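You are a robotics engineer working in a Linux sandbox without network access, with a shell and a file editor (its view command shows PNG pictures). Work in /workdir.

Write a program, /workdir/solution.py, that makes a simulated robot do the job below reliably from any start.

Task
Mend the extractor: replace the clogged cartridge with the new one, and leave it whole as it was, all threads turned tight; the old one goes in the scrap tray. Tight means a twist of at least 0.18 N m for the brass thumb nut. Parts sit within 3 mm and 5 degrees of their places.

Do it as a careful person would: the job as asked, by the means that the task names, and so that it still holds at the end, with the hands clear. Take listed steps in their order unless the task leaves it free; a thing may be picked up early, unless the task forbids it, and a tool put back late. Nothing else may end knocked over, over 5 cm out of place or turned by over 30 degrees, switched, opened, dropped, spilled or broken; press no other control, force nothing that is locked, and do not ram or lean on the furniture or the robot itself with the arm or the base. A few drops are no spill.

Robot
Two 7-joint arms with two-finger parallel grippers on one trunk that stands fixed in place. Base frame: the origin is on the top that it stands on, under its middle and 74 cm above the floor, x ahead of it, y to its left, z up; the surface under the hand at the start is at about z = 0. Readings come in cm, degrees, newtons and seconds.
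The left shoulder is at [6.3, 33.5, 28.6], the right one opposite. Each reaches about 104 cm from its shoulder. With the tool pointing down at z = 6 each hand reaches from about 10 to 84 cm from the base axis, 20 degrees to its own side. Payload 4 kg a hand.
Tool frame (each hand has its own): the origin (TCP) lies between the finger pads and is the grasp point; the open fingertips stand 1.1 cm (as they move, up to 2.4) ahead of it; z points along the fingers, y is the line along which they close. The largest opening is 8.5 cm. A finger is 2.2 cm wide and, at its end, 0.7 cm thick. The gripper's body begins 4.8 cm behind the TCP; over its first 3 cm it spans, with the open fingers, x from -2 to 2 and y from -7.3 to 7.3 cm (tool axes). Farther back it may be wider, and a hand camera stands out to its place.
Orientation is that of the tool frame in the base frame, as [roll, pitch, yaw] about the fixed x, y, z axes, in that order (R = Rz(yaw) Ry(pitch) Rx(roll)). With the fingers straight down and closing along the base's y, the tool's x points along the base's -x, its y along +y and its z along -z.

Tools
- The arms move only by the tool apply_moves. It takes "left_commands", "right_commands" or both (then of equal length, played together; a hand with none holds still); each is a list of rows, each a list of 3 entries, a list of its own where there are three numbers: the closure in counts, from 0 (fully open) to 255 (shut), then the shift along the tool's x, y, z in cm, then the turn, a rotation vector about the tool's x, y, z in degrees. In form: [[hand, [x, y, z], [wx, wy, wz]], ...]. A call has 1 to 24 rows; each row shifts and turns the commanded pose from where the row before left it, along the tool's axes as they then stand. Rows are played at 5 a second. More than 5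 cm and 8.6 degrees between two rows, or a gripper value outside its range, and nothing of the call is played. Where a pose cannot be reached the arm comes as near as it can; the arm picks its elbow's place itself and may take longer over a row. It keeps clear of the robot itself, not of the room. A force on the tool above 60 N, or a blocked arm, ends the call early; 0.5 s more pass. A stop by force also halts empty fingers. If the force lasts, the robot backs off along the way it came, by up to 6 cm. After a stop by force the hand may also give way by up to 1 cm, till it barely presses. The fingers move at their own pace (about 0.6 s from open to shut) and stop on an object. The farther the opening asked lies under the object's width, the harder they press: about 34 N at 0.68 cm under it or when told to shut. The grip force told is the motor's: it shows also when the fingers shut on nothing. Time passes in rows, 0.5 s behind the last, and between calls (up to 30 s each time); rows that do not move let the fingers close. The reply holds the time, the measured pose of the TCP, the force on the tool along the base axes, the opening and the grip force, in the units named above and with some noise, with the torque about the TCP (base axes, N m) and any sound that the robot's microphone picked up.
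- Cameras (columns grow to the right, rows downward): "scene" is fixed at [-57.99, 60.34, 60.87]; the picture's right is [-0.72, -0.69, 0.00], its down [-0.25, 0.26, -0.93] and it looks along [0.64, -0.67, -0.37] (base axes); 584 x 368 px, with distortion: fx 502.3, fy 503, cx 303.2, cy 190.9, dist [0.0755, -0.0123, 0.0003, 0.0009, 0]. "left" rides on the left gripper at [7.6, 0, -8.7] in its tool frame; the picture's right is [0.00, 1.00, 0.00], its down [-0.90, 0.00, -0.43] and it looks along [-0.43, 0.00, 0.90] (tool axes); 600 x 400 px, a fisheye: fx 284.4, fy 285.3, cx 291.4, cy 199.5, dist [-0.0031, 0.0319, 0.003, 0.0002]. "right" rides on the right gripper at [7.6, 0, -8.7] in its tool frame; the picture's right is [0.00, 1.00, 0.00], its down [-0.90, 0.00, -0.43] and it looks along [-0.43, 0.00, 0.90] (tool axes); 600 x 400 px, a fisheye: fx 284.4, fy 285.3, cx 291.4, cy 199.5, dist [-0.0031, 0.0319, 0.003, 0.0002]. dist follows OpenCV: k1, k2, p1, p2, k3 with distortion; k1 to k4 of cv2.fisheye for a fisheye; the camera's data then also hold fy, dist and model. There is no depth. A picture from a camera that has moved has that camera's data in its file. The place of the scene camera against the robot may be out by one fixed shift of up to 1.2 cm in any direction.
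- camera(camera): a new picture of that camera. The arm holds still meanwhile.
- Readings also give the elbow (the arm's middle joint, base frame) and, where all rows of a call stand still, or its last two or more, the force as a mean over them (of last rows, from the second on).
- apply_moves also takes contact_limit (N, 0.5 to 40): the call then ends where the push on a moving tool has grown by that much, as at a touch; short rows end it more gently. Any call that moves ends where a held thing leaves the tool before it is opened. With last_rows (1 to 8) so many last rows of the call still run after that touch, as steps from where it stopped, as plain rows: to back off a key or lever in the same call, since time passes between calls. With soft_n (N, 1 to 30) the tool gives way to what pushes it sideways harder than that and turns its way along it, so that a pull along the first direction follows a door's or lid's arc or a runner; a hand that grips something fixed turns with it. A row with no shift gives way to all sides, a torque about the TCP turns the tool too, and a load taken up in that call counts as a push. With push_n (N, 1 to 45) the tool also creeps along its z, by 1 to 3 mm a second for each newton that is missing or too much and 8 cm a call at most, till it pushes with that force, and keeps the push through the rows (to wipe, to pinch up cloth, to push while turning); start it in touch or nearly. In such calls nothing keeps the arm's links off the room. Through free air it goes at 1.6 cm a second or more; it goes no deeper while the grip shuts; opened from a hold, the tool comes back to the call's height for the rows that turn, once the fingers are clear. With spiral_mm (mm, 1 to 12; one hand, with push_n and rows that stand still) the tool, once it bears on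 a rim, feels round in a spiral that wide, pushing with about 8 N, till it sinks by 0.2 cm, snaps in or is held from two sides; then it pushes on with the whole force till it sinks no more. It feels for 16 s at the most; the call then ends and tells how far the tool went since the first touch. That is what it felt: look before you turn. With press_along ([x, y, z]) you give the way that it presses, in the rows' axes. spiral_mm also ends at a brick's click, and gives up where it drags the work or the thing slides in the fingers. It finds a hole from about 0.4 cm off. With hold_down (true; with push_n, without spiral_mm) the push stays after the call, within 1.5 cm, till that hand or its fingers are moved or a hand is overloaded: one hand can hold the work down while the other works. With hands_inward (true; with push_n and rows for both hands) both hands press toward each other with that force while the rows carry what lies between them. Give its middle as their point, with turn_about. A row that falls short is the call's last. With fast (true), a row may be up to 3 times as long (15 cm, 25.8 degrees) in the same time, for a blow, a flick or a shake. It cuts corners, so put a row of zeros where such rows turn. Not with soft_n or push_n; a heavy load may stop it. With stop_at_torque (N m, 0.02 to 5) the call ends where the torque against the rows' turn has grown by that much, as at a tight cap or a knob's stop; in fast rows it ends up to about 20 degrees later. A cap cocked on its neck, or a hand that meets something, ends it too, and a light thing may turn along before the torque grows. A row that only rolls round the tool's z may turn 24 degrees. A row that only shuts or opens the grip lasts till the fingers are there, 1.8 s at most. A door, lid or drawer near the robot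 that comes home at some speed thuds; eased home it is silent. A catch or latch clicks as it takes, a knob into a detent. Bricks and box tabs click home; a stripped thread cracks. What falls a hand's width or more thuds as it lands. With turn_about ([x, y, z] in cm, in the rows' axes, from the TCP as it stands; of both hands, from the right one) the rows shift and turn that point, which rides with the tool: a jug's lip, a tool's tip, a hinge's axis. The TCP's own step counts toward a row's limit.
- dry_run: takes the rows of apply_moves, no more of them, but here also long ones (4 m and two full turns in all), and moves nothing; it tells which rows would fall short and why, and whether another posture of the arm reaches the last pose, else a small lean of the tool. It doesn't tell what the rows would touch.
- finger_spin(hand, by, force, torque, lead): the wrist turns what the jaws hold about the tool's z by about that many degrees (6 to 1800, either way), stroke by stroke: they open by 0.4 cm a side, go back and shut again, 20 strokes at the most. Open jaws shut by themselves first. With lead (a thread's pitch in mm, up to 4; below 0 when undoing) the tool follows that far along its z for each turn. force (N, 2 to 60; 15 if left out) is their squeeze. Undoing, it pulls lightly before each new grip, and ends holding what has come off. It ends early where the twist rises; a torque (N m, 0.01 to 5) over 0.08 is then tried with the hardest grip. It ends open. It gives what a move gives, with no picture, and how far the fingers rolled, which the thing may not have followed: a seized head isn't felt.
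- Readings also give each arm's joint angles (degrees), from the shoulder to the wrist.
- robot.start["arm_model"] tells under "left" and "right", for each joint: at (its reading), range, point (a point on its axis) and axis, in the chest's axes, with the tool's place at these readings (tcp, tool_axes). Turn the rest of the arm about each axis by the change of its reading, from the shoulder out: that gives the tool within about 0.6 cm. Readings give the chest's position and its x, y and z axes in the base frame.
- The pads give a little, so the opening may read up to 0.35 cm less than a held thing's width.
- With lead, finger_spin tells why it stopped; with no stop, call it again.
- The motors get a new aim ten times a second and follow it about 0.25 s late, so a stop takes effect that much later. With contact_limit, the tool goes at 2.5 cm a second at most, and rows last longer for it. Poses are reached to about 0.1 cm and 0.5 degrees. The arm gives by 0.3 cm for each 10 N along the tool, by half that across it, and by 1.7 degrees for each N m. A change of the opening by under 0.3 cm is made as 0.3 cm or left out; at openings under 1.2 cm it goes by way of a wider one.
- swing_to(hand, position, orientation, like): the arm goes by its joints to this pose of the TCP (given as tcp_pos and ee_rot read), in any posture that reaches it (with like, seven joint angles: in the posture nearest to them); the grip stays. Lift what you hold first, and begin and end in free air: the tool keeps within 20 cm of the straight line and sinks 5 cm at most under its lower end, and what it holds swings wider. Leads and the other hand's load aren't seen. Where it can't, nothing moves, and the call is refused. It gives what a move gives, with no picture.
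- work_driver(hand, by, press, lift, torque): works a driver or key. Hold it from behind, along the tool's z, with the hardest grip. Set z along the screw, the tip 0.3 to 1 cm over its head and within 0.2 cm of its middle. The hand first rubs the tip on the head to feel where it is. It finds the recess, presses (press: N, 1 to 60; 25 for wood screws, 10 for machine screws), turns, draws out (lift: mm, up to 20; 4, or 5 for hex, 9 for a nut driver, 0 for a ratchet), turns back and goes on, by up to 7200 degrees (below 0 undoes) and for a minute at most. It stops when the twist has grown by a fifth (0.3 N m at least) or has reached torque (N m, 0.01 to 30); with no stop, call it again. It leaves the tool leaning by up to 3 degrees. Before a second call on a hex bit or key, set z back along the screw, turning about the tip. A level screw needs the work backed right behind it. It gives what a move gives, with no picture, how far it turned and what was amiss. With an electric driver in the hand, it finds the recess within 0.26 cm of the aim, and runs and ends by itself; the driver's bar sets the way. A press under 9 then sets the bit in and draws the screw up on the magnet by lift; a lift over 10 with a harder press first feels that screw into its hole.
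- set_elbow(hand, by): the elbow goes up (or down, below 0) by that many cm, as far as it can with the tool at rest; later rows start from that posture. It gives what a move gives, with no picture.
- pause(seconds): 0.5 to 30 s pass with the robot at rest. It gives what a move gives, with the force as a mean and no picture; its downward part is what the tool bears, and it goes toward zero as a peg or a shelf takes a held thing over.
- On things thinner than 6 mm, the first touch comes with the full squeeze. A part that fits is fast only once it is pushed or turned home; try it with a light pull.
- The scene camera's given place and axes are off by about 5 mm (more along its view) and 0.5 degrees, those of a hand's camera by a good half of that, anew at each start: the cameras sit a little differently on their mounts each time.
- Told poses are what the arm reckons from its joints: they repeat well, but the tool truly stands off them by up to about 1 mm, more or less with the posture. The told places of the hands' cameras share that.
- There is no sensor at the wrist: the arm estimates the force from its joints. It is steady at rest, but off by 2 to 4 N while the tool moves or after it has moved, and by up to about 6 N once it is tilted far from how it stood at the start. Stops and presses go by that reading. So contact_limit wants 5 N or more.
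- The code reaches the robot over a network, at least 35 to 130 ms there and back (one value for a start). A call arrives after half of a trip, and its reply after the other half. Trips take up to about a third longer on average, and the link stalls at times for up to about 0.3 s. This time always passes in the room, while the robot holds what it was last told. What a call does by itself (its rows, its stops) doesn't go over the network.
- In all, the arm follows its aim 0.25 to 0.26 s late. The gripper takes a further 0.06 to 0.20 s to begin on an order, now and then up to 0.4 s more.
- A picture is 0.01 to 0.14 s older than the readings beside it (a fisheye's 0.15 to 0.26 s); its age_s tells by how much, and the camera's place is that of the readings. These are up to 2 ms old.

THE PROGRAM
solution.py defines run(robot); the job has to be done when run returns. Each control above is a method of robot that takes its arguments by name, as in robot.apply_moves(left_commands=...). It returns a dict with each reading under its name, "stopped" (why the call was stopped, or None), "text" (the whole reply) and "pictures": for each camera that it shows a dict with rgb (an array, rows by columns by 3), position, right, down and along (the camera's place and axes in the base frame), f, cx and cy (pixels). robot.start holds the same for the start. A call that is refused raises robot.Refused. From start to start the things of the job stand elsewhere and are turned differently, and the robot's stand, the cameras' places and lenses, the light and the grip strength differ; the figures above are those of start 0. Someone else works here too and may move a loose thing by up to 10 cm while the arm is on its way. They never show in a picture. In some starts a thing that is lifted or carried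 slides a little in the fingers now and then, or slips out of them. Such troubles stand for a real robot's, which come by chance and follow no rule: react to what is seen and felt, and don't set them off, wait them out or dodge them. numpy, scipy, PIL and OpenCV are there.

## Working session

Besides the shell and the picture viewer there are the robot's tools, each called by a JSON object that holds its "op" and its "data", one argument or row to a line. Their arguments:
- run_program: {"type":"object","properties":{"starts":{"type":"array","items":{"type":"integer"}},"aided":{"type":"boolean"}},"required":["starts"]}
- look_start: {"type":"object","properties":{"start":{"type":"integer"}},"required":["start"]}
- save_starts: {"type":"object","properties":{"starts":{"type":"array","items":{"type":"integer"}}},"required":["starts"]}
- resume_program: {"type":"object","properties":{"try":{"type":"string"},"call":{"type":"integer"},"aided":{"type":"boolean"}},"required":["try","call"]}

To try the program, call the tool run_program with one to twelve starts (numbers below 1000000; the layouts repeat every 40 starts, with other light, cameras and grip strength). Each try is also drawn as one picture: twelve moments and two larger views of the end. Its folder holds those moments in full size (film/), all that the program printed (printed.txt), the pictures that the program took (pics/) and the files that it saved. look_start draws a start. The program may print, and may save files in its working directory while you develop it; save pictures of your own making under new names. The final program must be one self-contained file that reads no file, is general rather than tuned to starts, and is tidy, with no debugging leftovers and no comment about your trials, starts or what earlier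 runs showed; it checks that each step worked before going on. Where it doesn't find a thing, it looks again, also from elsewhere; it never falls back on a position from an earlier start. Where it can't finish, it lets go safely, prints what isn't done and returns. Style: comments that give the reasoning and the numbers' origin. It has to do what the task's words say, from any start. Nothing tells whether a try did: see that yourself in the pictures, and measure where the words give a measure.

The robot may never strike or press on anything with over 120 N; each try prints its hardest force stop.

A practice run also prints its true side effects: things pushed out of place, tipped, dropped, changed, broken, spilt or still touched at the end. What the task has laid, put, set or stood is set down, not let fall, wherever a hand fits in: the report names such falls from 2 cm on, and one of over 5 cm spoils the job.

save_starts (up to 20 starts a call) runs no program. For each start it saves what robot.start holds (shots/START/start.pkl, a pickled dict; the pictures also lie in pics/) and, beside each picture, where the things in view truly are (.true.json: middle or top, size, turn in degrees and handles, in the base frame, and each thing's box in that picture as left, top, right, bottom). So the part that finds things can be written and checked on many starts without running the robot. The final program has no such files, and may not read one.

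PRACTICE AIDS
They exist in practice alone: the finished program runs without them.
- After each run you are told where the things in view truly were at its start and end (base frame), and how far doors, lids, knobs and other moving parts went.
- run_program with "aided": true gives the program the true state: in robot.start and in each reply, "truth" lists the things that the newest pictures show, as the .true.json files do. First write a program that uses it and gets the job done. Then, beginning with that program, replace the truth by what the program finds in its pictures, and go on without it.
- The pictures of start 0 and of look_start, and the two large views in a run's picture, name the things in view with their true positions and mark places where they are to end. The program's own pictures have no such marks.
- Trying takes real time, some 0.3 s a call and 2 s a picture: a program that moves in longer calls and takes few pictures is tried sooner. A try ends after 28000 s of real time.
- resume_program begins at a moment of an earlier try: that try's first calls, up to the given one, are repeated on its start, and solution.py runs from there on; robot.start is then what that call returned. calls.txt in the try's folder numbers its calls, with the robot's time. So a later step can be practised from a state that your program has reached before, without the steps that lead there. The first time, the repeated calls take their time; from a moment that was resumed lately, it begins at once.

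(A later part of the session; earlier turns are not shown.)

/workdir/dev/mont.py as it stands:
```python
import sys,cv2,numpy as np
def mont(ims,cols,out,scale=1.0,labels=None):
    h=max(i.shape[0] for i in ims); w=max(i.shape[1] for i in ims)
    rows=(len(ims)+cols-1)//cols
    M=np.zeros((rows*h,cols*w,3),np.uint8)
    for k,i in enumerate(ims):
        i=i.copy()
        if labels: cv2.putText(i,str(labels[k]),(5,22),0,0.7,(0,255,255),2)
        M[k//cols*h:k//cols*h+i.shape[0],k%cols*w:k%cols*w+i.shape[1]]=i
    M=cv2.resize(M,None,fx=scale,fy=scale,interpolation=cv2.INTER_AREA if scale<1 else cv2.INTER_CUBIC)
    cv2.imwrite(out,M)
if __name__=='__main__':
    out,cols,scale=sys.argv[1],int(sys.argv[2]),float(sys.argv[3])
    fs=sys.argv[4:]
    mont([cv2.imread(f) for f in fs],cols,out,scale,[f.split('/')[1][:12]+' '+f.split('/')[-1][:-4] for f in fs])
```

```bash
cd /workdir && cat dev/layouts.py && python3 dev/layouts.py; cat dev/e8.py; cat shots/0/pics/*left.true.json | head -80
```

```text
import json,pickle,glob
for s in range(40):
    T={}
    for c in ['scene','left','right']:
        for t in json.load(open(f'shots/{s}/pics/000_{c}.true.json'))['things']:
            if 'centre' in t: T[(t['name'],tuple(t['centre']))]=t
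    st=pickle.load(open(f'shots/{s}/start.pkl','rb'))
    print(s,'L',st['left_tcp_pos'],'R',st['right_tcp_pos'],'sh',st['arm_model']['right']['point'][:2], st['chest position'])
    print('    ','; '.join(f"{k[0]} {t['centre']} y{t['yaw']}" for k,t in T.items()))
0 L [54.25, -1.53, 31.35] R [40.95, -47.1, 29.93] sh [[6.0, -33.0, -12.83], [6.11, -33.53, 0.0]] [0.02, -0.01, 28.58]
     new cartridge [7.0, -15.8, 1.5] y147.0; blue prefilter [30.0, -25.0, 4.5] y-90.0; black grille [30.0, -25.0, 6.9] y-90.0; brass thumb nut [30.0, -15.8, 7.0] y-90.0; brass thumb nut [30.0, -34.2, 7.0] y-90.0; red paint jar [50.0, 11.0, 5.1] y-74.0; orange paint jar [68.0, 8.0, 5.1] y-110.0; leaflet [63.6, -26.8, 13.3] y-94.0; scrap tray [25.4, -60.1, 1.5] y-51.0; blue paint jar [68.0, -56.0, 5.1] y-106.0; dried pour [63.0, 30.0, 0.9] y-95.0
1 L [45.99, -1.9, 37.71] R [43.52, -48.12, 35.0] sh [[6.0, -33.0, -12.83], [6.16, -33.51, 0.0]] [0.01, 0.02, 28.59]
     new cartridge [16.7, 9.8, 1.5] y-30.0; blue prefilter [35.0, -30.0, 4.5] y-90.0; black grille [35.0, -30.0, 6.9] y-90.0; brass thumb nut [35.0, -20.8, 7.0] y-90.0; brass thumb nut [35.0, -39.2, 7.0] y-90.0; red paint jar [55.0, 6.0, 5.1] y-74.0; leaflet [57.0, -29.7, 13.3] y-90.0; scrap tray [22.3, -59.7, 1.5] y-60.0; orange paint jar [73.0, 3.0, 5.1] y-110.0; blue paint jar [73.0, -61.0, 5.1] y-106.0
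2 L [54.37, -0.24, 28.43] R [39.67, -51.65, 33.83] sh [[6.0, -33.0, -12.83], [5.99, -33.54, 0.0]] [-0.0, 0.0, 28.58]
     new cartridge [16.7, 0.1, 1.5] y100.0; blue prefilter [30.0, -25.0, 4.5] y-90.0; black grille [30.0, -25.0, 6.9] y-90.0; brass thumb nut [30.0, -15.8, 7.0] y-90.0; brass thumb nut [30.0, -34.2, 7.0] y-90.0; red paint jar [50.0, 11.0, 5.1] y-74.0; orange paint jar [68.0, 8.0, 5.1] y-110.0; leaflet [50.5, -19.7, 13.3] y-93.0; scrap tray [27.8, -65.9, 1.5] y-64.0; blue paint jar [68.0, -56.0, 5.1] y-106.0; dried pour [63.0, 30.0, 0.9] y-95.0; green paint jar [38.0, -85.0, 5.1] y-79.0
3 L [48.14, 45.31, 33.04] R [37.48, -2.66, 31.87] sh [[6.0, -33.0, -12.83], [6.35, -33.4, 0.0]] [0.01, -0.01, 28.59]
     new cartridge [19.5, 29.6, 1.5] y173.0; blue prefilter [25.0, 10.0, 4.5] y-90.0; black grille [25.0, 10.0, 6.9] y-90.0; brass thumb nut [25.0, 19.2, 7.0] y-90.0; brass thumb nut [25.0, 0.8, 7.0] y-90.0; red paint jar [45.0, 46.0, 5.1] y-74.0; leaflet [51.9, 8.9, 13.3] y-80.0; orange paint jar [63.0, 43.0, 5.1] y-110.0; dried pour [58.0, 65.0, 0.9] y-95.0; purple paint jar [35.0, 71.0, 5.1] y-100.0; blue paint jar [63.0, -21.0, 5.1] y-106.0; scrap tray [25.6, -28.8, 1.5] y-90.0
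4 L [46.03, 46.75, 31.93] R [45.31, 7.91, 30.2] sh [[6.0, -33.0, -12.83], [6.39, -33.37, 0.0]] [0.0, -0.01, 28.58]
     new cartridge [28.6, 51.6, 1.5] y-150.0; blue prefilter [30.0, 15.0, 4.5] y-90.0; black grille [30.0, 15.0, 6.9] y-90.0; brass thumb nut [30.0, 24.2, 7.0] y-90.0; brass thumb nut [30.0, 5.8, 7.0] y-90.0; leaflet [52.3, 13.7, 13.3] y-88.0; red paint jar [50.0, 51.0, 5.1] y-74.0; orange paint jar [68.0, 48.0, 5.1] y-110.0; purple paint jar [40.0, 76.0, 5.1] y-100.0; blue paint jar [68.0, -16.0, 5.1] y-106.0; dried pour [63.0, 70.0, 0.9] y-95.0
5 L [38.74, 49.34, 32.91] R [37.15, 6.15, 31.71] sh [[6.0, -33.0, -12.83], [6.43, -33.33, 0.0]] [-0.0, -0.02, 28.58]
     new cartridge [24.3, 57.7, 1.5] y-120.0; blue prefilter [35.0, 20.0, 4.5] y-90.0; black grille [35.0, 20.0, 6.9] y-90.0; brass thumb nut [35.0, 29.2, 7.0] y-90.0; brass thumb nut [35.0, 10.8, 7.0] y-90.0; leaflet [55.3, 16.4, 13.3] y-94.0; red paint jar [55.0, 56.0, 5.1] y-74.0; purple paint jar [45.0, 81.0, 5.1] y-100.0; blue paint jar [29.0, 82.0, 5.1] y-102.0; scrap tray [22.0, -21.5, 1.5] y-85.0; orange paint jar [73.0, 53.0, 5.1] y-110.0
6 L [47.68, 52.0, 30.13] R [37.6, 2.04, 30.19] sh [[6.0, -33.0, -12.83], [6.4, -33.36, 0.0]] [-0.0, -0.01, 28.59]
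     new cartridge [23.6, 41.5, 1.5] y-88.0; blue prefilter [35.0, 20.0, 4.5] y-90.0; black grille [35.0, 20.0, 6.9] y-90.0; brass thumb nut [35.0, 29.2, 7.0] y-90.0; brass thumb nut [35.0, 10.8, 7.0] y-90.0; red paint jar [55.0, 56.0, 5.1] y-74.0; orange paint jar [73.0, 53.0, 5.1] y-110.0; leaflet [59.8, 23.6, 13.3] y-77.0; purple paint jar [45.0, 81.0, 5.1] y-100.0; scrap tray [18.6, -14.8, 1.5] y-63.0; dried pour [68.0, 75.0, 0.9] y-95.0; blue paint jar [29.0, 82.0, 5.1] y-102.0
7 L [43.16, 62.15, 32.33] R [37.42, 3.75, 30.2] sh [[6.0, -33.0, -12.83], [6.41, -33.35, 0.0]] [-0.0, 0.0, 28.56]
     new cartridge [33.8, -6.8, 1.5] y-3.0; blue prefilter [10.0, 15.0, 4.5] y90.0; black grille [10.0, 15.0, 6.9] y90.0; brass thumb nut [10.0, 5.8, 7.0] y90.0; brass thumb nut [10.0, 24.2, 7.0] y90.0; yellow paint jar [17.0, 77.0, 5.1] y95.0; scrap tray [16.5, 56.4, 1.5] y99.0
8 L [45.41, -7.52, 36.87] R [41.34, -46.82, 30.49] sh [[6.0, -33.0, -12.83], [6.14, -33.52, 0.0]] [0.01, -0.0, 28.57]
     new cartridge [21.2, 20.7, 1.5] y33.0; blue prefilter [30.0, -25.0, 4.5] y-90.0; black grille [30.0, -25.0, 6.9] y-90.0; brass thumb nut [30.0, -15.8, 7.0] y-90.0; brass thumb nut [30.0, -34.2, 7.0] y-90.0; leaflet [50.8, -17.2, 13.3] y-89.0; red paint jar [50.0, 11.0, 5.1] y-74.0; scrap tray [20.2, -55.7, 1.5] y-122.0; blue paint jar [68.0, -56.0, 5.1] y-106.0; orange paint jar [68.0, 8.0, 5.1] y-110.0
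9 L [45.82, -3.8, 37.79] R [48.87, -53.56, 27.53] sh [[6.0, -33.0, -12.83], [6.0, -33.54, 0.0]] [-0.0, 0.01, 28.58]
     new cartridge [25.4, 11.0, 1.5] y-161.0; blue prefilter [25.0, -20.0, 4.5] y-90.0; black grille [25.0, -20.0, 6.9] y-90.0; brass thumb nut [25.0, -10.8, 7.0] y-90.0; brass thumb nut [25.0, -29.2, 7.0] y-90.0; blue paint jar [63.0, -51.0, 5.1] y-106.0; leaflet [50.5, -15.8, 13.3] y-83.0; dried pour [54.0, -72.0, 0.9] y-93.0; scrap tray [23.3, -45.9, 1.5] y-108.0; green paint jar [33.0, -80.0, 5.1] y-79.0; red paint jar [45.0, 16.0, 5.1] y-74.0; orange paint jar [63.0, 13.0, 5.1] y-110.0
10 L [54.34, -0.95, 30.07] R [40.37, -57.5, 28.1] sh [[6.0, -33.0, -12.83], [5.83, -33.51, 0.0]] [0.0, 0.01, 28.57]
     new cartridge [34.7, 11.0, 1.5] y-130.0; blue prefilter [35.0, -30.0, 4.5] y-90.0; black grille [35.0, -30.0, 6.9] y-90.0; brass thumb nut [35.0, -20.8, 7.0] y-90.0; brass thumb nut [35.0, -39.2, 7.0] y-90.0; red paint jar [55.0, 6.0, 5.1] y-74.0; orange paint jar [73.0, 3.0, 5.1] y-110.0; scrap tray [23.5, -55.6, 1.5] y-99.0; leaflet [68.4, -29.5, 13.3] y-88.0; green paint jar [43.0, -90.0, 5.1] y-79.0; blue paint jar [73.0, -61.0, 5.1] y-106.0; dried pour [68.0, 25.0, 0.9] y-95.0; purple paint jar [45.0, 31.0, 5.1] y-100.0; yellow paint jar [28.0, -92.0, 5.1] y-85.0; dried pour [64.0, -82.0, 0.9] y-93.0
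11 L [44.12, 60.98, 31.18] R [37.11, 6.06, 32.22] sh [[6.0, -33.0, -12.83], [6.43, -33.33, 0.0]] [-0.01, 0.0, 28.57]
     new cartridge [24.4, 37.0, 1.5] y-145.0; blue prefilter [20.0, 15.0, 4.5] y-90.0; black grille [20.0, 15.0, 6.9] y-90.0; brass thumb nut [20.0, 24.2, 7.0] y-90.0; brass thumb nut [20.0, 5.8, 7.0] y-90.0; red paint jar [40.0, 51.0, 5.1] y-74.0; leaflet [50.9, 16.8, 13.3] y-79.0; orange paint jar [58.0, 48.0, 5.1] y-110.0; dried pour [53.0, 70.0, 0.9] y-95.0; purple paint jar [30.0, 76.0, 5.1] y-100.0; blue paint jar [58.0, -16.0, 5.1] y-106.0; blue paint jar [14.0, 77.0, 5.1] y-102.0
12 L [42.45, 52.49, 34.48] R [37.6, 0.9, 32.66] sh [[6.0, -33.0, -12.83], [6.39, -33.37, 0.0]] [0.01, -0.0, 28.58]
     new cartridge [23.8, 50.5, 1.5] y63.0; blue prefilter [30.0, 25.0, 4.5] y-90.0; black grille [30.0, 25.0, 6.9] y-90.0; brass thumb nut [30.0, 34.2, 7.0] y-90.0; brass thumb nut [30.0, 15.8, 7.0] y-90.0; red paint jar [50.0, 61.0, 5.1] y-74.0; scrap tray [33.1, -7.9, 1.5] y-103.0; orange paint jar [68.0, 58.0, 5.1] y-110.0; blue paint jar [68.0, -6.0, 5.1] y-106.0; leaflet [64.6, 22.4, 13.3] y-86.0; purple paint jar [40.0, 86.0, 5.1] y-100.0
13 L [45.23, -8.14, 28.44] R [40.44, -44.84, 31.6] sh [[6.0, -33.0, -12.83], [6.19, -33.5, 0.0]] [-0.0, -0.0, 28.6]
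     new cartridge [26.1, 8.9, 1.5] y115.0; blue prefilter [35.0, -30.0, 4.5] y-90.0; black grille [35.0, -30.0, 6.9] y-90.0; brass thumb nut [35.0, -20.8, 7.0] y-90.0; brass thumb nut [35.0, -39.2, 7.0] y-90.0; red paint jar [55.0, 6.0, 5.1] y-74.0; scrap tray [30.9, -56.9, 1.5] y-51.0; leaflet [65.6, -29.8, 13.3] y-85.0; orange paint jar [73.0, 3.0, 5.1] y-110.0; blue paint jar [73.0, -61.0, 5.1] y-106.0
14 L [47.93, 51.27, 32.94] R [37.59, 1.66, 35.17] sh [[6.0, -33.0, -12.83], [6.41, -33.35, 0.0]] [-0.0, 0.01, 28.57]
     new cartridge [30.6, 53.5, 1.5] y-114.0; blue prefilter [35.0, 15.0, 4.5] y-90.0; black grille [35.0, 15.0, 6.9] y-90.0; brass thumb nut [35.0, 24.2, 7.0] y-90.0; brass thumb nut [35.0, 5.8, 7.0] y-90.0; red paint jar [55.0, 51.0, 5.1] y-74.0; leaflet [56.4, 16.1, 13.3] y-93.0; purple paint jar [45.0, 76.0, 5.1] y-100.0; orange paint jar [73.0, 48.0, 5.1] y-110.0; dried pour [68.0, 70.0, 0.9] y-95.0; blue paint jar [29.0, 77.0, 5.1] y-102.0; scrap tray [37.1, -25.3, 1.5] y-126.0
15 L [41.76, 51.37, 30.67] R [37.54, 2.53, 33.47] sh [[6.0, -33.0, -12.83], [6.41, -33.35, 0.0]] [0.0, -0.0, 28.58]
     new cartridge [29.8, 44.6, 1.5] y30.0; blue prefilter [30.0, 15.0, 4.5] y-90.0; black grille [30.0, 15.0, 6.9] y-90.0; brass thumb nut [30.0, 24.2, 7.0] y-90.0; brass thumb nut [30.0, 5.8, 7.0] y-90.0; red paint jar [50.0, 51.0, 5.1] y-74.0; leaflet [50.2, 23.2, 13.3] y-89.0; purple paint jar [40.0, 76.0, 5.1] y-100.0; orange paint jar [68.0, 48.0, 5.1] y-110.0; blue paint jar [24.0, 77.0, 5.1] y-102.0; dried pour [63.0, 70.0, 0.9] y-95.0; scrap tray [24.0, -19.0, 1.5] y-116.0
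16 L [36.9, -7.47, 35.06] R [36.6, -50.89, 36.59] sh [[6.0, -33.0, -12.83], [5.97, -33.54, 0.0]] [-0.01, -0.0, 28.58]
     new cartridge [22.5, 3.1, 1.5] y-49.0; blue prefilter [30.0, -25.0, 4.5] y-90.0; black grille [30.0, -25.0, 6.9] y-90.0; brass thumb nut [30.0, -15.8, 7.0] y-90.0; brass thumb nut [30.0, -34.2, 7.0] y-90.0; leaflet [52.4, -26.6, 13.3] y-82.0; red paint jar [50.0, 11.0, 5.1] y-74.0; scrap tray [19.6, -51.2, 1.5] y-86.0; blue paint jar [68.0, -56.0, 5.1] y-106.0
17 L [45.74, -4.8, 37.64] R [44.61, -55.64, 32.73] sh [[6.0, -33.0, -12.83], [5.92, -33.53, 0.0]] [-0.01, -0.0, 28.58]
     new cartridge [18.0, 0.0, 1.5] y26.0; blue prefilter [30.0, -25.0, 4.5] y-90.0; black grille [30.0, -25.0, 6.9] y-90.0; brass thumb nut [30.0, -15.8, 7.0] y-90.0; brass thumb nut [30.0, -34.2, 7.0] y-90.0; blue paint jar [68.0, -56.0, 5.1] y-106.0; red paint jar [50.0, 11.0, 5.1] y-74.0; leaflet [61.1, -24.3, 13.3] y-85.0; scrap tray [21.2, -52.7, 1.5] y-109.0; green paint jar [38.0, -85.0, 5.1] y-79.0; dried pour [59.0, -77.0, 0.9] y-93.0; orange paint jar [68.0, 8.0, 5.1] y-110.0
18 L [45.97, -0.83, 37.69] R [39.94, -46.14, 34.09] sh [[6.0, -33.0, -12.83], [6.21, -33.5, 0.0]] [0.01, -0.0, 28.59]
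     new cartridge [18.3, 5.5, 1.5] y-26.0; blue prefilter [30.0, -25.0, 4.5] y-90.0; black grille [30.0, -25.0, 6.9] y-90.0; brass thumb nut [30.0, -15.8, 7.0] y-90.0; brass thumb nut [30.0, -34.2, 7.0] y-90.0; red paint jar [50.0, 11.0, 5.1] y-74.0; leaflet [57.0, -27.0, 13.3] y-79.0; orange paint jar [68.0, 8.0, 5.1] y-110.0; blue paint jar [68.0, -56.0, 5.1] y-106.0
19 L [43.69, 56.33, 31.72] R [37.63, 0.98, 30.94] sh [[6.0, -33.0, -12.83], [6.39, -33.37, 0.0]] [0.0, -0.02, 28.59]
     new cartridge [24.0, 49.9, 1.5] y-116.0; blue prefilter [25.0, 20.0, 4.5] y-90.0; black grille [25.0, 20.0, 6.9] y-90.0; brass thumb nut [25.0, 29.2, 7.0] y-90.0; brass thumb nut [25.0, 10.8, 7.0] y-90.0; red paint jar [45.0, 56.0, 5.1] y-74.0; leaflet [49.1, 21.0, 13.3] y-98.0; orange paint jar [63.0, 53.0, 5.1] y-110.0; purple paint jar [35.0, 81.0, 5.1] y-100.0; scrap tray [17.4, -8.5, 1.5] y-72.0; blue paint jar [63.0, -11.0, 5.1] y-106.0; dried pour [58.0, 75.0, 0.9] y-95.0; blue paint jar [19.0, 82.0, 5.1] y-102.0
20 L [43.46, 52.63, 28.04] R [37.59, 0.65, 29.34] sh [[6.0, -33.0, -12.83], [6.39, -33.37, 0.0]] [-0.01, 0.01, 28.58]
     new cartridge [23.0, 63.5, 1.5] y-85.0; blue prefilter [35.0, 20.0, 4.5] y-90.0; black grille [35.0, 20.0, 6.9] y-90.0; brass thumb nut [35.0, 29.2, 7.0] y-90.0; brass thumb nut [35.0, 10.8, 7.0] y-90.0; red paint jar [55.0, 56.0, 5.1] y-74.0; purple paint jar [45.0, 81.0, 5.1] y-100.0; orange paint jar [73.0, 53.0, 5.1] y-110.0; scrap tray [21.8, -17.8, 1.5] y-115.0; blue paint jar [29.0, 82.0, 5.1] y-102.0; leaflet [65.9, 24.2, 13.3] y-83.0; dried pour [68.0, 75.0, 0.9] y-95.0; blue paint jar [73.0, -11.0, 5.1] y-106.0
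21 L [41.72, 46.83, 32.83] R [37.58, 2.1, 35.05] sh [[6.0, -33.0, -12.83], [6.41, -33.35, 0.0]] [-0.02, -0.01, 28.59]
     new cartridge [23.3, 48.7, 1.5] y-67.0; blue prefilter [30.0, 25.0, 4.5] y-90.0; black grille [30.0, 25.0, 6.9] y-90.0; brass thumb nut [30.0, 34.2, 7.0] y-90.0; brass thumb nut [30.0, 15.8, 7.0] y-90.0; red paint jar [50.0, 61.0, 5.1] y-74.0; leaflet [60.2, 27.1, 13.3] y-95.0; orange paint jar [68.0, 58.0, 5.1] y-110.0; blue paint jar [68.0, -6.0, 5.1] y-106.0; scrap tray [14.7, -12.0, 1.5] y-88.0
22 L [46.96, 27.26, 33.15] R [44.84, -9.97, 28.1] sh [[6.0, -33.0, -12.83], [6.1, -33.53, 0.0]] [0.01, 0.01, 28.57]
     new cartridge [26.0, 30.7, 1.5] y-22.0; blue prefilter [25.0, 5.0, 4.5] y-90.0; black grille [25.0, 5.0, 6.9] y-90.0; brass thumb nut [25.0, 14.2, 7.0] y-90.0; brass thumb nut [25.0, -4.2, 7.0] y-90.0; leaflet [53.6, 8.0, 13.3] y-106.0; red paint jar [45.0, 41.0, 5.1] y-74.0; blue paint jar [63.0, -26.0, 5.1] y-106.0; orange paint jar [63.0, 38.0, 5.1] y-110.0; scrap tray [21.1, -27.5, 1.5] y-89.0
23 L [46.65, 41.16, 36.31] R [37.57, 1.42, 29.49] sh [[6.0, -33.0, -12.83], [6.39, -33.37, 0.0]] [-0.02, 0.01, 28.59]
     new cartridge [24.9, 38.2, 1.5] y139.0; blue prefilter [25.0, 10.0, 4.5] y-90.0; black grille [25.0, 10.0, 6.9] y-90.0; brass thumb nut [25.0, 19.2, 7.0] y-90.0; brass thumb nut [25.0, 0.8, 7.0] y-90.0; leaflet [52.2, 7.0, 13.3] y-89.0; red paint jar [45.0, 46.0, 5.1] y-74.0; orange paint jar [63.0, 43.0, 5.1] y-110.0; blue paint jar [63.0, -21.0, 5.1] y-106.0; scrap tray [25.1, -27.1, 1.5] y-104.0; dried pour [58.0, 65.0, 0.9] y-95.0; purple paint jar [35.0, 71.0, 5.1] y-100.0
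24 L [54.03, -5.03, 28.47] R [39.77, -48.49, 31.77] sh [[6.0, -33.0, -12.83], [6.11, -33.53, 0.0]] [-0.0, 0.0, 28.57]
     new cartridge [21.5, 2.4, 1.5] y141.0; blue prefilter [35.0, -30.0, 4.5] y-90.0; black grille [35.0, -30.0, 6.9] y-90.0; brass thumb nut [35.0, -20.8, 7.0] y-90.0; brass thumb nut [35.0, -39.2, 7.0] y-90.0; red paint jar [55.0, 6.0, 5.1] y-74.0; orange paint jar [73.0, 3.0, 5.1] y-110.0; leaflet [60.9, -29.1, 13.3] y-82.0; scrap tray [22.3, -64.2, 1.5] y-57.0; dried pour [68.0, 25.0, 0.9] y-95.0; purple paint jar [45.0, 31.0, 5.1] y-100.0; blue paint jar [73.0, -61.0, 5.1] y-106.0
25 L [45.96, -1.19, 37.66] R [41.26, -58.92, 30.39] sh [[6.0, -33.0, -12.83], [5.81, -33.5, 0.0]] [0.01, 0.01, 28.58]
     new cartridge [17.9, -11.7, 1.5] y-20.0; blue prefilter [25.0, -30.0, 4.5] y-90.0; black grille [25.0, -30.0, 6.9] y-90.0; brass thumb nut [25.0, -20.8, 7.0] y-90.0; brass thumb nut [25.0, -39.2, 7.0] y-90.0; blue paint jar [63.0, -61.0, 5.1] y-106.0; red paint jar [45.0, 6.0, 5.1] y-74.0; scrap tray [21.8, -58.4, 1.5] y-103.0; orange paint jar [63.0, 3.0, 5.1] y-110.0; leaflet [52.0, -29.6, 13.3] y-70.0; dried pour [54.0, -82.0, 0.9] y-93.0; green paint jar [33.0, -90.0, 5.1] y-79.0
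26 L [45.9, -2.72, 36.24] R [45.23, -62.48, 27.49] sh [[6.0, -33.0, -12.83], [5.8, -33.5, 0.0]] [0.01, -0.0, 28.58]
     new cartridge [14.8, -8.2, 1.5] y46.0; blue prefilter [25.0, -30.0, 4.5] y-90.0; black grille [25.0, -30.0, 6.9] y-90.0; brass thumb nut [25.0, -20.8, 7.0] y-90.0; brass thumb nut [25.0, -39.2, 7.0] y-90.0; blue paint jar [63.0, -61.0, 5.1] y-106.0; red paint jar [45.0, 6.0, 5.1] y-74.0; dried pour [54.0, -82.0, 0.9] y-93.0; orange paint jar [63.0, 3.0, 5.1] y-110.0; leaflet [55.0, -25.4, 13.3] y-89.0; green paint jar [33.0, -90.0, 5.1] y-79.0; scrap tray [10.5, -60.4, 1.5] y-129.0
27 L [45.73, -4.84, 37.7] R [45.15, -48.42, 35.69] sh [[6.0, -33.0, -12.83], [6.12, -33.52, 0.0]] [0.01, 0.01, 28.59]
     new cartridge [29.3, 8.0, 1.5] y56.0; blue prefilter [35.0, -30.0, 4.5] y-90.0; black grille [35.0, -30.0, 6.9] y-90.0; brass thumb nut [35.0, -20.8, 7.0] y-90.0; brass thumb nut [35.0, -39.2, 7.0] y-90.0; red paint jar [55.0, 6.0, 5.1] y-74.0; leaflet [62.9, -26.5, 13.3] y-80.0; orange paint jar [73.0, 3.0, 5.1] y-110.0; blue paint jar [73.0, -61.0, 5.1] y-106.0
28 L [40.11, 48.11, 33.12] R [37.41, 4.72, 30.12] sh [[6.0, -33.0, -12.83], [6.42, -33.33, 0.0]] [-0.03, -0.0, 28.59]
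     new cartridge [17.2, 56.5, 1.5] y83.0; blue prefilter [25.0, 25.0, 4.5] y-90.0; black grille [25.0, 25.0, 6.9] y-90.0; brass thumb nut [25.0, 34.2, 7.0] y-90.0; brass thumb nut [25.0, 15.8, 7.0] y-90.0; red paint jar [45.0, 61.0, 5.1] y-74.0; leaflet [54.9, 26.5, 13.3] y-108.0; blue paint jar [63.0, -6.0, 5.1] y-106.0; orange paint jar [63.0, 58.0, 5.1] y-110.0; scrap tray [18.9, -15.4, 1.5] y-122.0
29 L [54.21, -3.78, 29.42] R [42.97, -56.31, 32.22] sh [[6.0, -33.0, -12.83], [5.89, -33.53, 0.0]] [-0.01, 0.01, 28.58]
     new cartridge [21.8, 13.2, 1.5] y30.0; blue prefilter [30.0, -25.0, 4.5] y-90.0; black grille [30.0, -25.0, 6.9] y-90.0; brass thumb nut [30.0, -15.8, 7.0] y-90.0; brass thumb nut [30.0, -34.2, 7.0] y-90.0; red paint jar [50.0, 11.0, 5.1] y-74.0; leaflet [50.0, -23.2, 13.3] y-91.0; orange paint jar [68.0, 8.0, 5.1] y-110.0; blue paint jar [68.0, -56.0, 5.1] y-106.0; scrap tray [22.3, -52.8, 1.5] y-118.0; green paint jar [38.0, -85.0, 5.1] y-79.0; dried pour [59.0, -77.0, 0.9] y-93.0
30 L [45.86, -3.12, 36.27] R [41.36, -52.23, 31.98] sh [[6.0, -33.0, -12.83], [5.99, -33.54, 0.0]] [0.0, -0.0, 28.57]
     new cartridge [17.0, -12.5, 1.5] y-66.0; blue prefilter [35.0, -30.0, 4.5] y-90.0; black grille [35.0, -30.0, 6.9] y-90.0; brass thumb nut [35.0, -20.8, 7.0] y-90.0; brass thumb nut [35.0, -39.2, 7.0] y-90.0; red paint jar [55.0, 6.0, 5.1] y-74.0; scrap tray [29.0, -56.7, 1.5] y-114.0; leaflet [57.5, -30.2, 13.3] y-82.0; orange paint jar [73.0, 3.0, 5.1] y-110.0; blue paint jar [73.0, -61.0, 5.1] y-106.0
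31 L [45.25, -8.12, 30.2] R [41.73, -61.44, 34.02] sh [[6.0, -33.0, -12.83], [5.8, -33.5, 0.0]] [0.01, -0.0, 28.58]
     new cartridge [19.3, 11.6, 1.5] y90.0; blue prefilter [30.0, -25.0, 4.5] y-90.0; black grille [30.0, -25.0, 6.9] y-90.0; brass thumb nut [30.0, -15.8, 7.0] y-90.0; brass thumb nut [30.0, -34.2, 7.0] y-90.0; leaflet [62.8, -21.1, 13.3] y-88.0; red paint jar [50.0, 11.0, 5.1] y-74.0; scrap tray [27.9, -58.4, 1.5] y-81.0; orange paint jar [68.0, 8.0, 5.1] y-110.0; green paint jar [38.0, -85.0, 5.1] y-79.0; blue paint jar [68.0, -56.0, 5.1] y-106.0; dried pour [59.0, -77.0, 0.9] y-93.0; yellow paint jar [23.0, -87.0, 5.1] y-85.0
32 L [53.94, -6.62, 30.19] R [39.2, -60.86, 30.78] sh [[6.0, -33.0, -12.83], [5.73, -33.47, 0.0]] [0.01, -0.01, 28.59]
     new cartridge [22.6, 1.5, 1.5] y-89.0; blue prefilter [30.0, -25.0, 4.5] y-90.0; black grille [30.0, -25.0, 6.9] y-90.0; brass thumb nut [30.0, -15.8, 7.0] y-90.0; brass thumb nut [30.0, -34.2, 7.0] y-90.0; leaflet [58.5, -22.0, 13.3] y-83.0; red paint jar [50.0, 11.0, 5.1] y-74.0; orange paint jar [68.0, 8.0, 5.1] y-110.0; green paint jar [38.0, -85.0, 5.1] y-79.0; scrap tray [19.8, -61.5, 1.5] y-104.0; blue paint jar [68.0, -56.0, 5.1] y-106.0; dried pour [59.0, -77.0, 0.9] y-93.0; yellow paint jar [23.0, -87.0, 5.1] y-85.0
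33 L [54.4, -1.07, 31.51] R [44.54, -53.84, 30.19] sh [[6.0, -33.0, -12.83], [5.98, -33.54, 0.0]] [-0.02, -0.01, 28.56]
     new cartridge [13.1, -7.3, 1.5] y-91.0; blue prefilter [35.0, -30.0, 4.5] y-90.0; black grille [35.0, -30.0, 6.9] y-90.0; brass thumb nut [35.0, -20.8, 7.0] y-90.0; brass thumb nut [35.0, -39.2, 7.0] y-90.0; red paint jar [55.0, 6.0, 5.1] y-74.0; scrap tray [38.1, -61.6, 1.5] y-87.0; orange paint jar [73.0, 3.0, 5.1] y-110.0; leaflet [61.3, -27.6, 13.3] y-111.0; blue paint jar [73.0, -61.0, 5.1] y-106.0; dried pour [68.0, 25.0, 0.9] y-95.0; purple paint jar [45.0, 31.0, 5.1] y-100.0; green paint jar [43.0, -90.0, 5.1] y-79.0
34 L [45.93, -1.94, 37.69] R [39.44, -53.94, 37.33] sh [[6.0, -33.0, -12.83], [5.94, -33.53, 0.0]] [0.0, -0.0, 28.56]
     new cartridge [20.8, 13.3, 1.5] y48.0; blue prefilter [35.0, -30.0, 4.5] y-90.0; black grille [35.0, -30.0, 6.9] y-90.0; brass thumb nut [35.0, -20.8, 7.0] y-90.0; brass thumb nut [35.0, -39.2, 7.0] y-90.0; red paint jar [55.0, 6.0, 5.1] y-74.0; leaflet [60.0, -28.9, 13.3] y-72.0; orange paint jar [73.0, 3.0, 5.1] y-110.0; scrap tray [22.3, -68.8, 1.5] y-88.0
35 L [47.73, 25.97, 33.52] R [44.35, -12.1, 29.66] sh [[6.0, -33.0, -12.83], [6.04, -33.54, 0.0]] [-0.0, -0.01, 28.58]
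     new cartridge [21.8, 32.8, 1.5] y-100.0; blue prefilter [25.0, 5.0, 4.5] y-90.0; black grille [25.0, 5.0, 6.9] y-90.0; brass thumb nut [25.0, 14.2, 7.0] y-90.0; brass thumb nut [25.0, -4.2, 7.0] y-90.0; leaflet [48.0, 3.0, 13.3] y-89.0; red paint jar [45.0, 41.0, 5.1] y-74.0; blue paint jar [63.0, -26.0, 5.1] y-106.0; orange paint jar [63.0, 38.0, 5.1] y-110.0; scrap tray [29.4, -38.2, 1.5] y-81.0
36 L [46.0, -0.96, 37.71] R [47.03, -57.65, 30.75] sh [[6.0, -33.0, -12.83], [5.91, -33.53, 0.0]] [0.01, 0.01, 28.57]
     new cartridge [18.7, -7.4, 1.5] y101.0; blue prefilter [30.0, -25.0, 4.5] y-90.0; black grille [30.0, -25.0, 6.9] y-90.0; brass thumb nut [30.0, -15.8, 7.0] y-90.0; brass thumb nut [30.0, -34.2, 7.0] y-90.0; blue paint jar [68.0, -56.0, 5.1] y-106.0; red paint jar [50.0, 11.0, 5.1] y-74.0; dried pour [59.0, -77.0, 0.9] y-93.0; leaflet [51.7, -24.8, 13.3] y-84.0; green paint jar [38.0, -85.0, 5.1] y-79.0; orange paint jar [68.0, 8.0, 5.1] y-110.0; scrap tray [17.6, -57.1, 1.5] y-64.0
37 L [41.01, 52.79, 30.99] R [37.42, 4.1, 36.14] sh [[6.0, -33.0, -12.83], [6.43, -33.33, 0.0]] [-0.01, -0.01, 28.57]
     new cartridge [38.0, 43.1, 1.5] y16.0; blue prefilter [35.0, 20.0, 4.5] y-90.0; black grille [35.0, 20.0, 6.9] y-90.0; brass thumb nut [35.0, 29.2, 7.0] y-90.0; brass thumb nut [35.0, 10.8, 7.0] y-90.0; red paint jar [55.0, 56.0, 5.1] y-74.0; purple paint jar [45.0, 81.0, 5.1] y-100.0; blue paint jar [29.0, 82.0, 5.1] y-102.0; orange paint jar [73.0, 53.0, 5.1] y-110.0; leaflet [65.2, 20.4, 13.3] y-86.0; scrap tray [17.2, -14.3, 1.5] y-72.0
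38 L [54.32, -1.64, 28.94] R [45.81, -59.75, 28.14] sh [[6.0, -33.0, -12.83], [5.83, -33.51, 0.0]] [-0.02, 0.02, 28.56]
     new cartridge [16.6, 8.1, 1.5] y29.0; blue prefilter [20.0, -15.0, 4.5] y-90.0; black grille [20.0, -15.0, 6.9] y-90.0; brass thumb nut [20.0, -5.8, 7.0] y-90.0; brass thumb nut [20.0, -24.2, 7.0] y-90.0; leaflet [49.6, -16.8, 13.3] y-91.0; dried pour [49.0, -67.0, 0.9] y-93.0; blue paint jar [58.0, -46.0, 5.1] y-106.0; orange paint jar [58.0, 18.0, 5.1] y-110.0; green paint jar [28.0, -75.0, 5.1] y-79.0; red paint jar [40.0, 21.0, 5.1] y-74.0; scrap tray [24.5, -43.3, 1.5] y-93.0; yellow paint jar [13.0, -77.0, 5.1] y-85.0
39 L [45.94, -2.71, 37.69] R [46.83, -53.55, 33.94] sh [[6.0, -33.0, -12.83], [6.01, -33.54, 0.0]] [0.0, 0.02, 28.59]
     new cartridge [19.4, -8.3, 1.5] y-56.0; blue prefilter [30.0, -25.0, 4.5] y-90.0; black grille [30.0, -25.0, 6.9] y-90.0; brass thumb nut [30.0, -15.8, 7.0] y-90.0; brass thumb nut [30.0, -34.2, 7.0] y-90.0; red paint jar [50.0, 11.0, 5.1] y-74.0; blue paint jar [68.0, -56.0, 5.1] y-106.0; leaflet [55.4, -22.6, 13.3] y-81.0; orange paint jar [68.0, 8.0, 5.1] y-110.0; dried pour [59.0, -77.0, 0.9] y-93.0; green paint jar [38.0, -85.0, 5.1] y-79.0
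SH={'left':np.array([6,33.]),'right':np.array([6,-33.])}
def wrap(a): return (a+180)%360-180
def az(h,p): d=np.array(p[:2])-SH[h]; return np.degrees(np.arctan2(d[1],d[0]))
def RR(yaw,lean=0): return Rot.from_euler('xyz',[180,lean,yaw],degrees=True).as_matrix()
def mv(b,h,p,yaw,lean=0):
    p0,R0=b.pose(h); p=np.array(p,float)
    y0=np.degrees(np.arctan2(R0[0,1],-R0[1,1])); l0=np.degrees(np.arcsin(-R0[2,0]))
    q7=b.last[h+'_joint angles'][6]
    rel0=-q7+wrap(y0-az(h,p0)+q7); y0=az(h,p0)+rel0
    y1=az(h,p)+wrap(yaw-az(h,p))
    n=int(max(1,np.ceil(np.linalg.norm(p-p0)/4),np.ceil((abs(y1-y0)+abs(lean-l0))/8)))
    rows=[];pp,Rp=p0,R0
    for t in np.arange(1,n+1)/n:
        pn=p0+(p-p0)*t; Rn=RR(y0+(y1-y0)*t,l0+(lean-l0)*t)
        rows.append([b.grip[h],(Rp.T@(pn-pp)).tolist(),Rot.from_matrix(Rp.T@Rn).as_rotvec(degrees=True).tolist()]); pp,Rp=pn,Rn
    rows+=[[b.grip[h],[0,0,0],[0,0,0]]]*2
    while rows:
        r=b.call('apply_moves',**{h+'_commands':rows[:24]}); rows=rows[24:]
    e=b.pose(h)[0]-p
    print(h,p.round(1),round(yaw),lean,'err',e.round(2),r[h+'_joint angles'],extra(r) if np.linalg.norm(e)>.3 else '')
def run(robot):
    b=Bot(robot); np.set_printoptions(suppress=True)
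    for h,s in [('left',1),('right',-1)]:
        p,_=b.pose(h)
        mv(b,h,[p[0]-3,p[1],36],180)
        mv(b,h,[34,s*54,36],0); r=b.call('camera',camera=h)
    TT=[]
    for h,s in [('left',1),('right',-1)]:
        mv(b,h,[34,s*16,36],0); r=b.call('camera',camera=h); TT+=r['truth']
        mv(b,h,[22,s*60,38],s*40)
    TT={'truth':TT+robot.start['truth']}
    E=np.array(T(TT,'grille')[0]['centre']); C=np.array(T(TT,'new')[0]['centre'])
    def best(p): return min(SH,key=lambda h:abs(np.linalg.norm(p[:2]-SH[h])-46))
    h=best(E); s=1 if h=='left' else -1
    mv(b,h,[E[0],E[1],32],az(h,E))
    r=b.call('dry_run',**{h+'_commands':[[0,[0,0,20],[0,0,0]],[0,[0,0,0],[0,0,100]],[0,[0,0,0],[0,0,100]],[0,[60,0,0],[0,0,0]]]}); print(r['text'],[k for k in r])
    r=b.call('dry_run',**{h+'_commands':[[0,[0,0,10],[0,0,0]]]}); print(r['text'])
    for d,z in [(0,22),(-110,17),(0,14),(110,17)]:
        mv(b,h,[E[0],E[1],z],az(h,E)+d); b.call('camera',camera=h)
    mv(b,h,[E[0],E[1],32],az(h,E)); mv(b,h,[22,s*60,38],s*40)
    h=best(C)
    mv(b,h,[C[0],C[1],32],az(h,C)); mv(b,h,[C[0],C[1],18],az(h,C)); b.call('camera',camera=h)
{"time_s": 0.0, "things": [{"name": "new cartridge", "centre": [7.0, -15.8, 1.5], "size": [12.0, 12.0, 3.0], "yaw": 147.0, "tilt": 0, "foot_top_z": [0.0, 3.0]}, {"name": "blue prefilter", "centre": [30.0, -25.0, 4.5], "size": [12.0, 12.0, 2.2], "yaw": -90.0, "tilt": 0, "foot_top_z": [3.4, 5.6], "box": [58, -89, 161, 18]}, {"name": "black grille", "centre": [30.0, -25.0, 6.9], "size": [21.0, 14.4, 2.3], "yaw": -90.0, "tilt": 0, "foot_top_z": [5.7, 8.0], "box": [34, -110, 200, 39]}, {"name": "brass thumb nut", "centre": [30.0, -15.8, 7.0], "size": [2.7, 2.7, 1.5], "yaw": -90.0, "tilt": 0, "foot_top_z": [6.2, 7.7], "box": [152, -72, 187, -41]}, {"name": "brass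 thumb nut", "centre": [30.0, -34.2, 7.0], "size": [2.7, 2.7, 1.5], "yaw": -90.0, "tilt": 0, "foot_top_z": [6.2, 7.7], "box": [32, -40, 66, -3]}, {"name": "scrap tray", "top": [25.4, -60.1, 0.4], "size": [16.4, 16.4], "yaw": -51.0}, {"name": "red paint jar", "centre": [50.0, 11.0, 5.1], "size": [8.2, 8.2, 10.2], "yaw": -74.0, "tilt": 0, "foot_top_z": [0.0, 10.2], "box": [353, 68, 444, 147]}, {"name": "orange paint jar", "centre": [68.0, 8.0, 5.1], "size": [8.2, 8.2, 10.2], "yaw": -110.0, "tilt": 0, "foot_top_z": [0.0, 10.2], "box": [326, 191, 396, 274]}, {"name": "leaflet", "centre": [63.6, -26.8, 13.3], "size": [42.0, 19.3, 26.5], "yaw": -94.0, "tilt": 0, "foot_top_z": [0.0, 26.5], "box": [-47, 114, 270, 375]}, {"name": "scrap tray", "centre": [25.4, -60.1, 1.5], "size": [17.0, 17.0, 3.0], "yaw": -51.0, "tilt": 0, "foot_top_z": [0.0, 3.0], "box": [-35, -54, 37, 71]}, {"name": "blue paint jar", "centre": [68.0, -56.0, 5.1], "size": [8.2, 8.2, 10.2], "yaw": -106.0, "tilt": 0, "foot_top_z": [0.0, 10.2]}, {"name": "dried pour", "centre": [63.0, 30.0, 0.9], "size": [20.0, 25.0, 1.8], "yaw": -95.0, "tilt": 0, "foot_top_z": [0.0, 1.8], "box": [403, 100, 540, 259]}]}
```

```bash
cd /workdir && ls runs/012_start3/pics runs/012_start7/pics && python3 dev/mont.py dev/m1.png 3 0.9 $(ls runs/012_start3/pics/*.png | grep -v scene| head -12)
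```

```text
runs/012_start3/pics:
000_left.json
000_left.png
000_right.json
000_right.png
000_scene.json
000_scene.png
005_left.json
005_left.png
010_right.json
010_right.png
012_left.json
012_left.png
016_right.json
016_right.png
022_right.json
022_right.png
024_right.json
024_right.png
027_right.json
027_right.png
030_right.json
030_right.png
036_right.json
036_right.png

runs/012_start7/pics:
000_left.json
000_left.png
000_right.json
000_right.png
000_scene.json
000_scene.png
005_left.json
005_left.png
010_right.json
010_right.png
012_left.json
012_left.png
016_right.json
016_right.png
022_right.json
022_right.png
025_right.json
025_right.png
027_right.json
027_right.png
030_right.json
030_right.png
037_left.json
037_left.png
```

View /workdir/dev/m1.png

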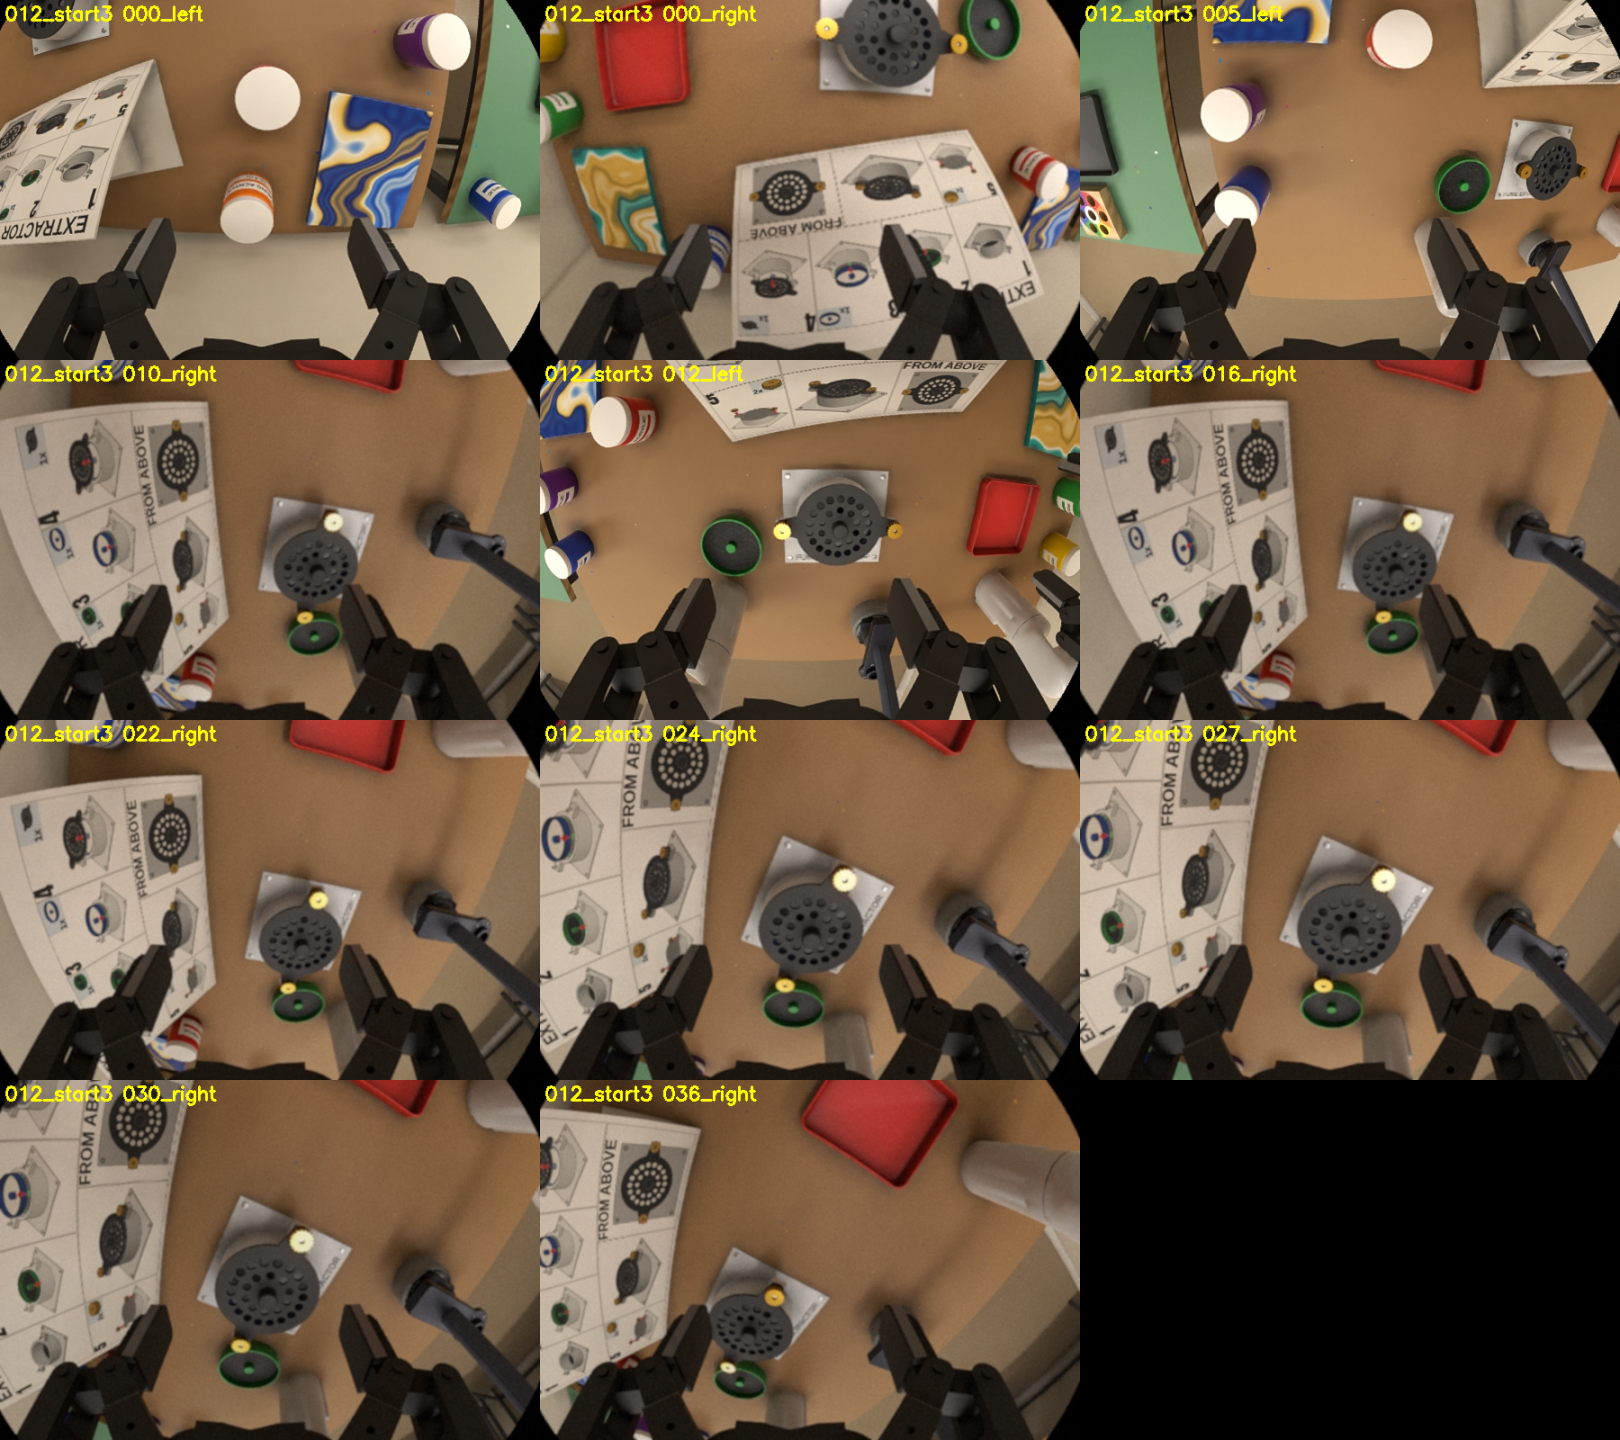

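```bash
cd /workdir && ls runs/004_start0/pics/*.png runs/007_start0/pics/*.png runs/008_start0/pics/*.png runs/009_start0/pics/*.png runs/011_start17/pics/*.png | grep -v 000_; python3 dev/mont.py dev/m1.png 3 0.9 $(ls runs/008_start0/pics/*.png runs/009_start0/pics/*.png | grep -v 000_| head -15)
```

```text
runs/004_start0/pics/002_right.png
runs/004_start0/pics/005_right.png
runs/004_start0/pics/007_right.png
runs/004_start0/pics/009_right.png
runs/004_start0/pics/012_right.png
runs/004_start0/pics/014_right.png
runs/004_start0/pics/016_right.png
runs/004_start0/pics/019_right.png
runs/004_start0/pics/022_right.png
runs/004_start0/pics/026_right.png
runs/007_start0/pics/069_right.png
runs/007_start0/pics/071_right.png
runs/007_start0/pics/073_right.png
runs/007_start0/pics/075_right.png
runs/007_start0/pics/078_right.png
runs/007_start0/pics/081_right.png
runs/007_start0/pics/084_right.png
runs/007_start0/pics/090_right.png
runs/007_start0/pics/093_right.png
runs/007_start0/pics/096_right.png
runs/008_start0/pics/095_right.png
runs/008_start0/pics/098_right.png
runs/008_start0/pics/106_right.png
runs/008_start0/pics/109_right.png
runs/008_start0/pics/111_right.png
runs/008_start0/pics/119_right.png
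runs/008_start0/pics/121_right.png
runs/008_start0/pics/123_right.png
runs/008_start0/pics/125_right.png
runs/008_start0/pics/128_right.png
runs/009_start0/pics/096_right.png
runs/009_start0/pics/108_right.png
runs/009_start0/pics/115_right.png
runs/009_start0/pics/118_right.png
runs/009_start0/pics/120_right.png
runs/009_start0/pics/128_right.png
runs/009_start0/pics/130_right.png
runs/009_start0/pics/132_right.png
runs/009_start0/pics/135_right.png
runs/009_start0/pics/138_right.png
runs/009_start0/pics/140_right.png
runs/009_start0/pics/149_right.png
runs/009_start0/pics/151_right.png
runs/009_start0/pics/153_right.png
runs/009_start0/pics/156_right.png
runs/009_start0/pics/159_right.png
runs/009_start0/pics/161_right.png
runs/009_start0/pics/169_right.png
runs/009_start0/pics/172_right.png
runs/009_start0/pics/174_right.png
runs/011_start17/pics/046_right.png
runs/011_start17/pics/106_right.png
runs/011_start17/pics/111_right.png
runs/011_start17/pics/119_right.png
runs/011_start17/pics/124_right.png
```

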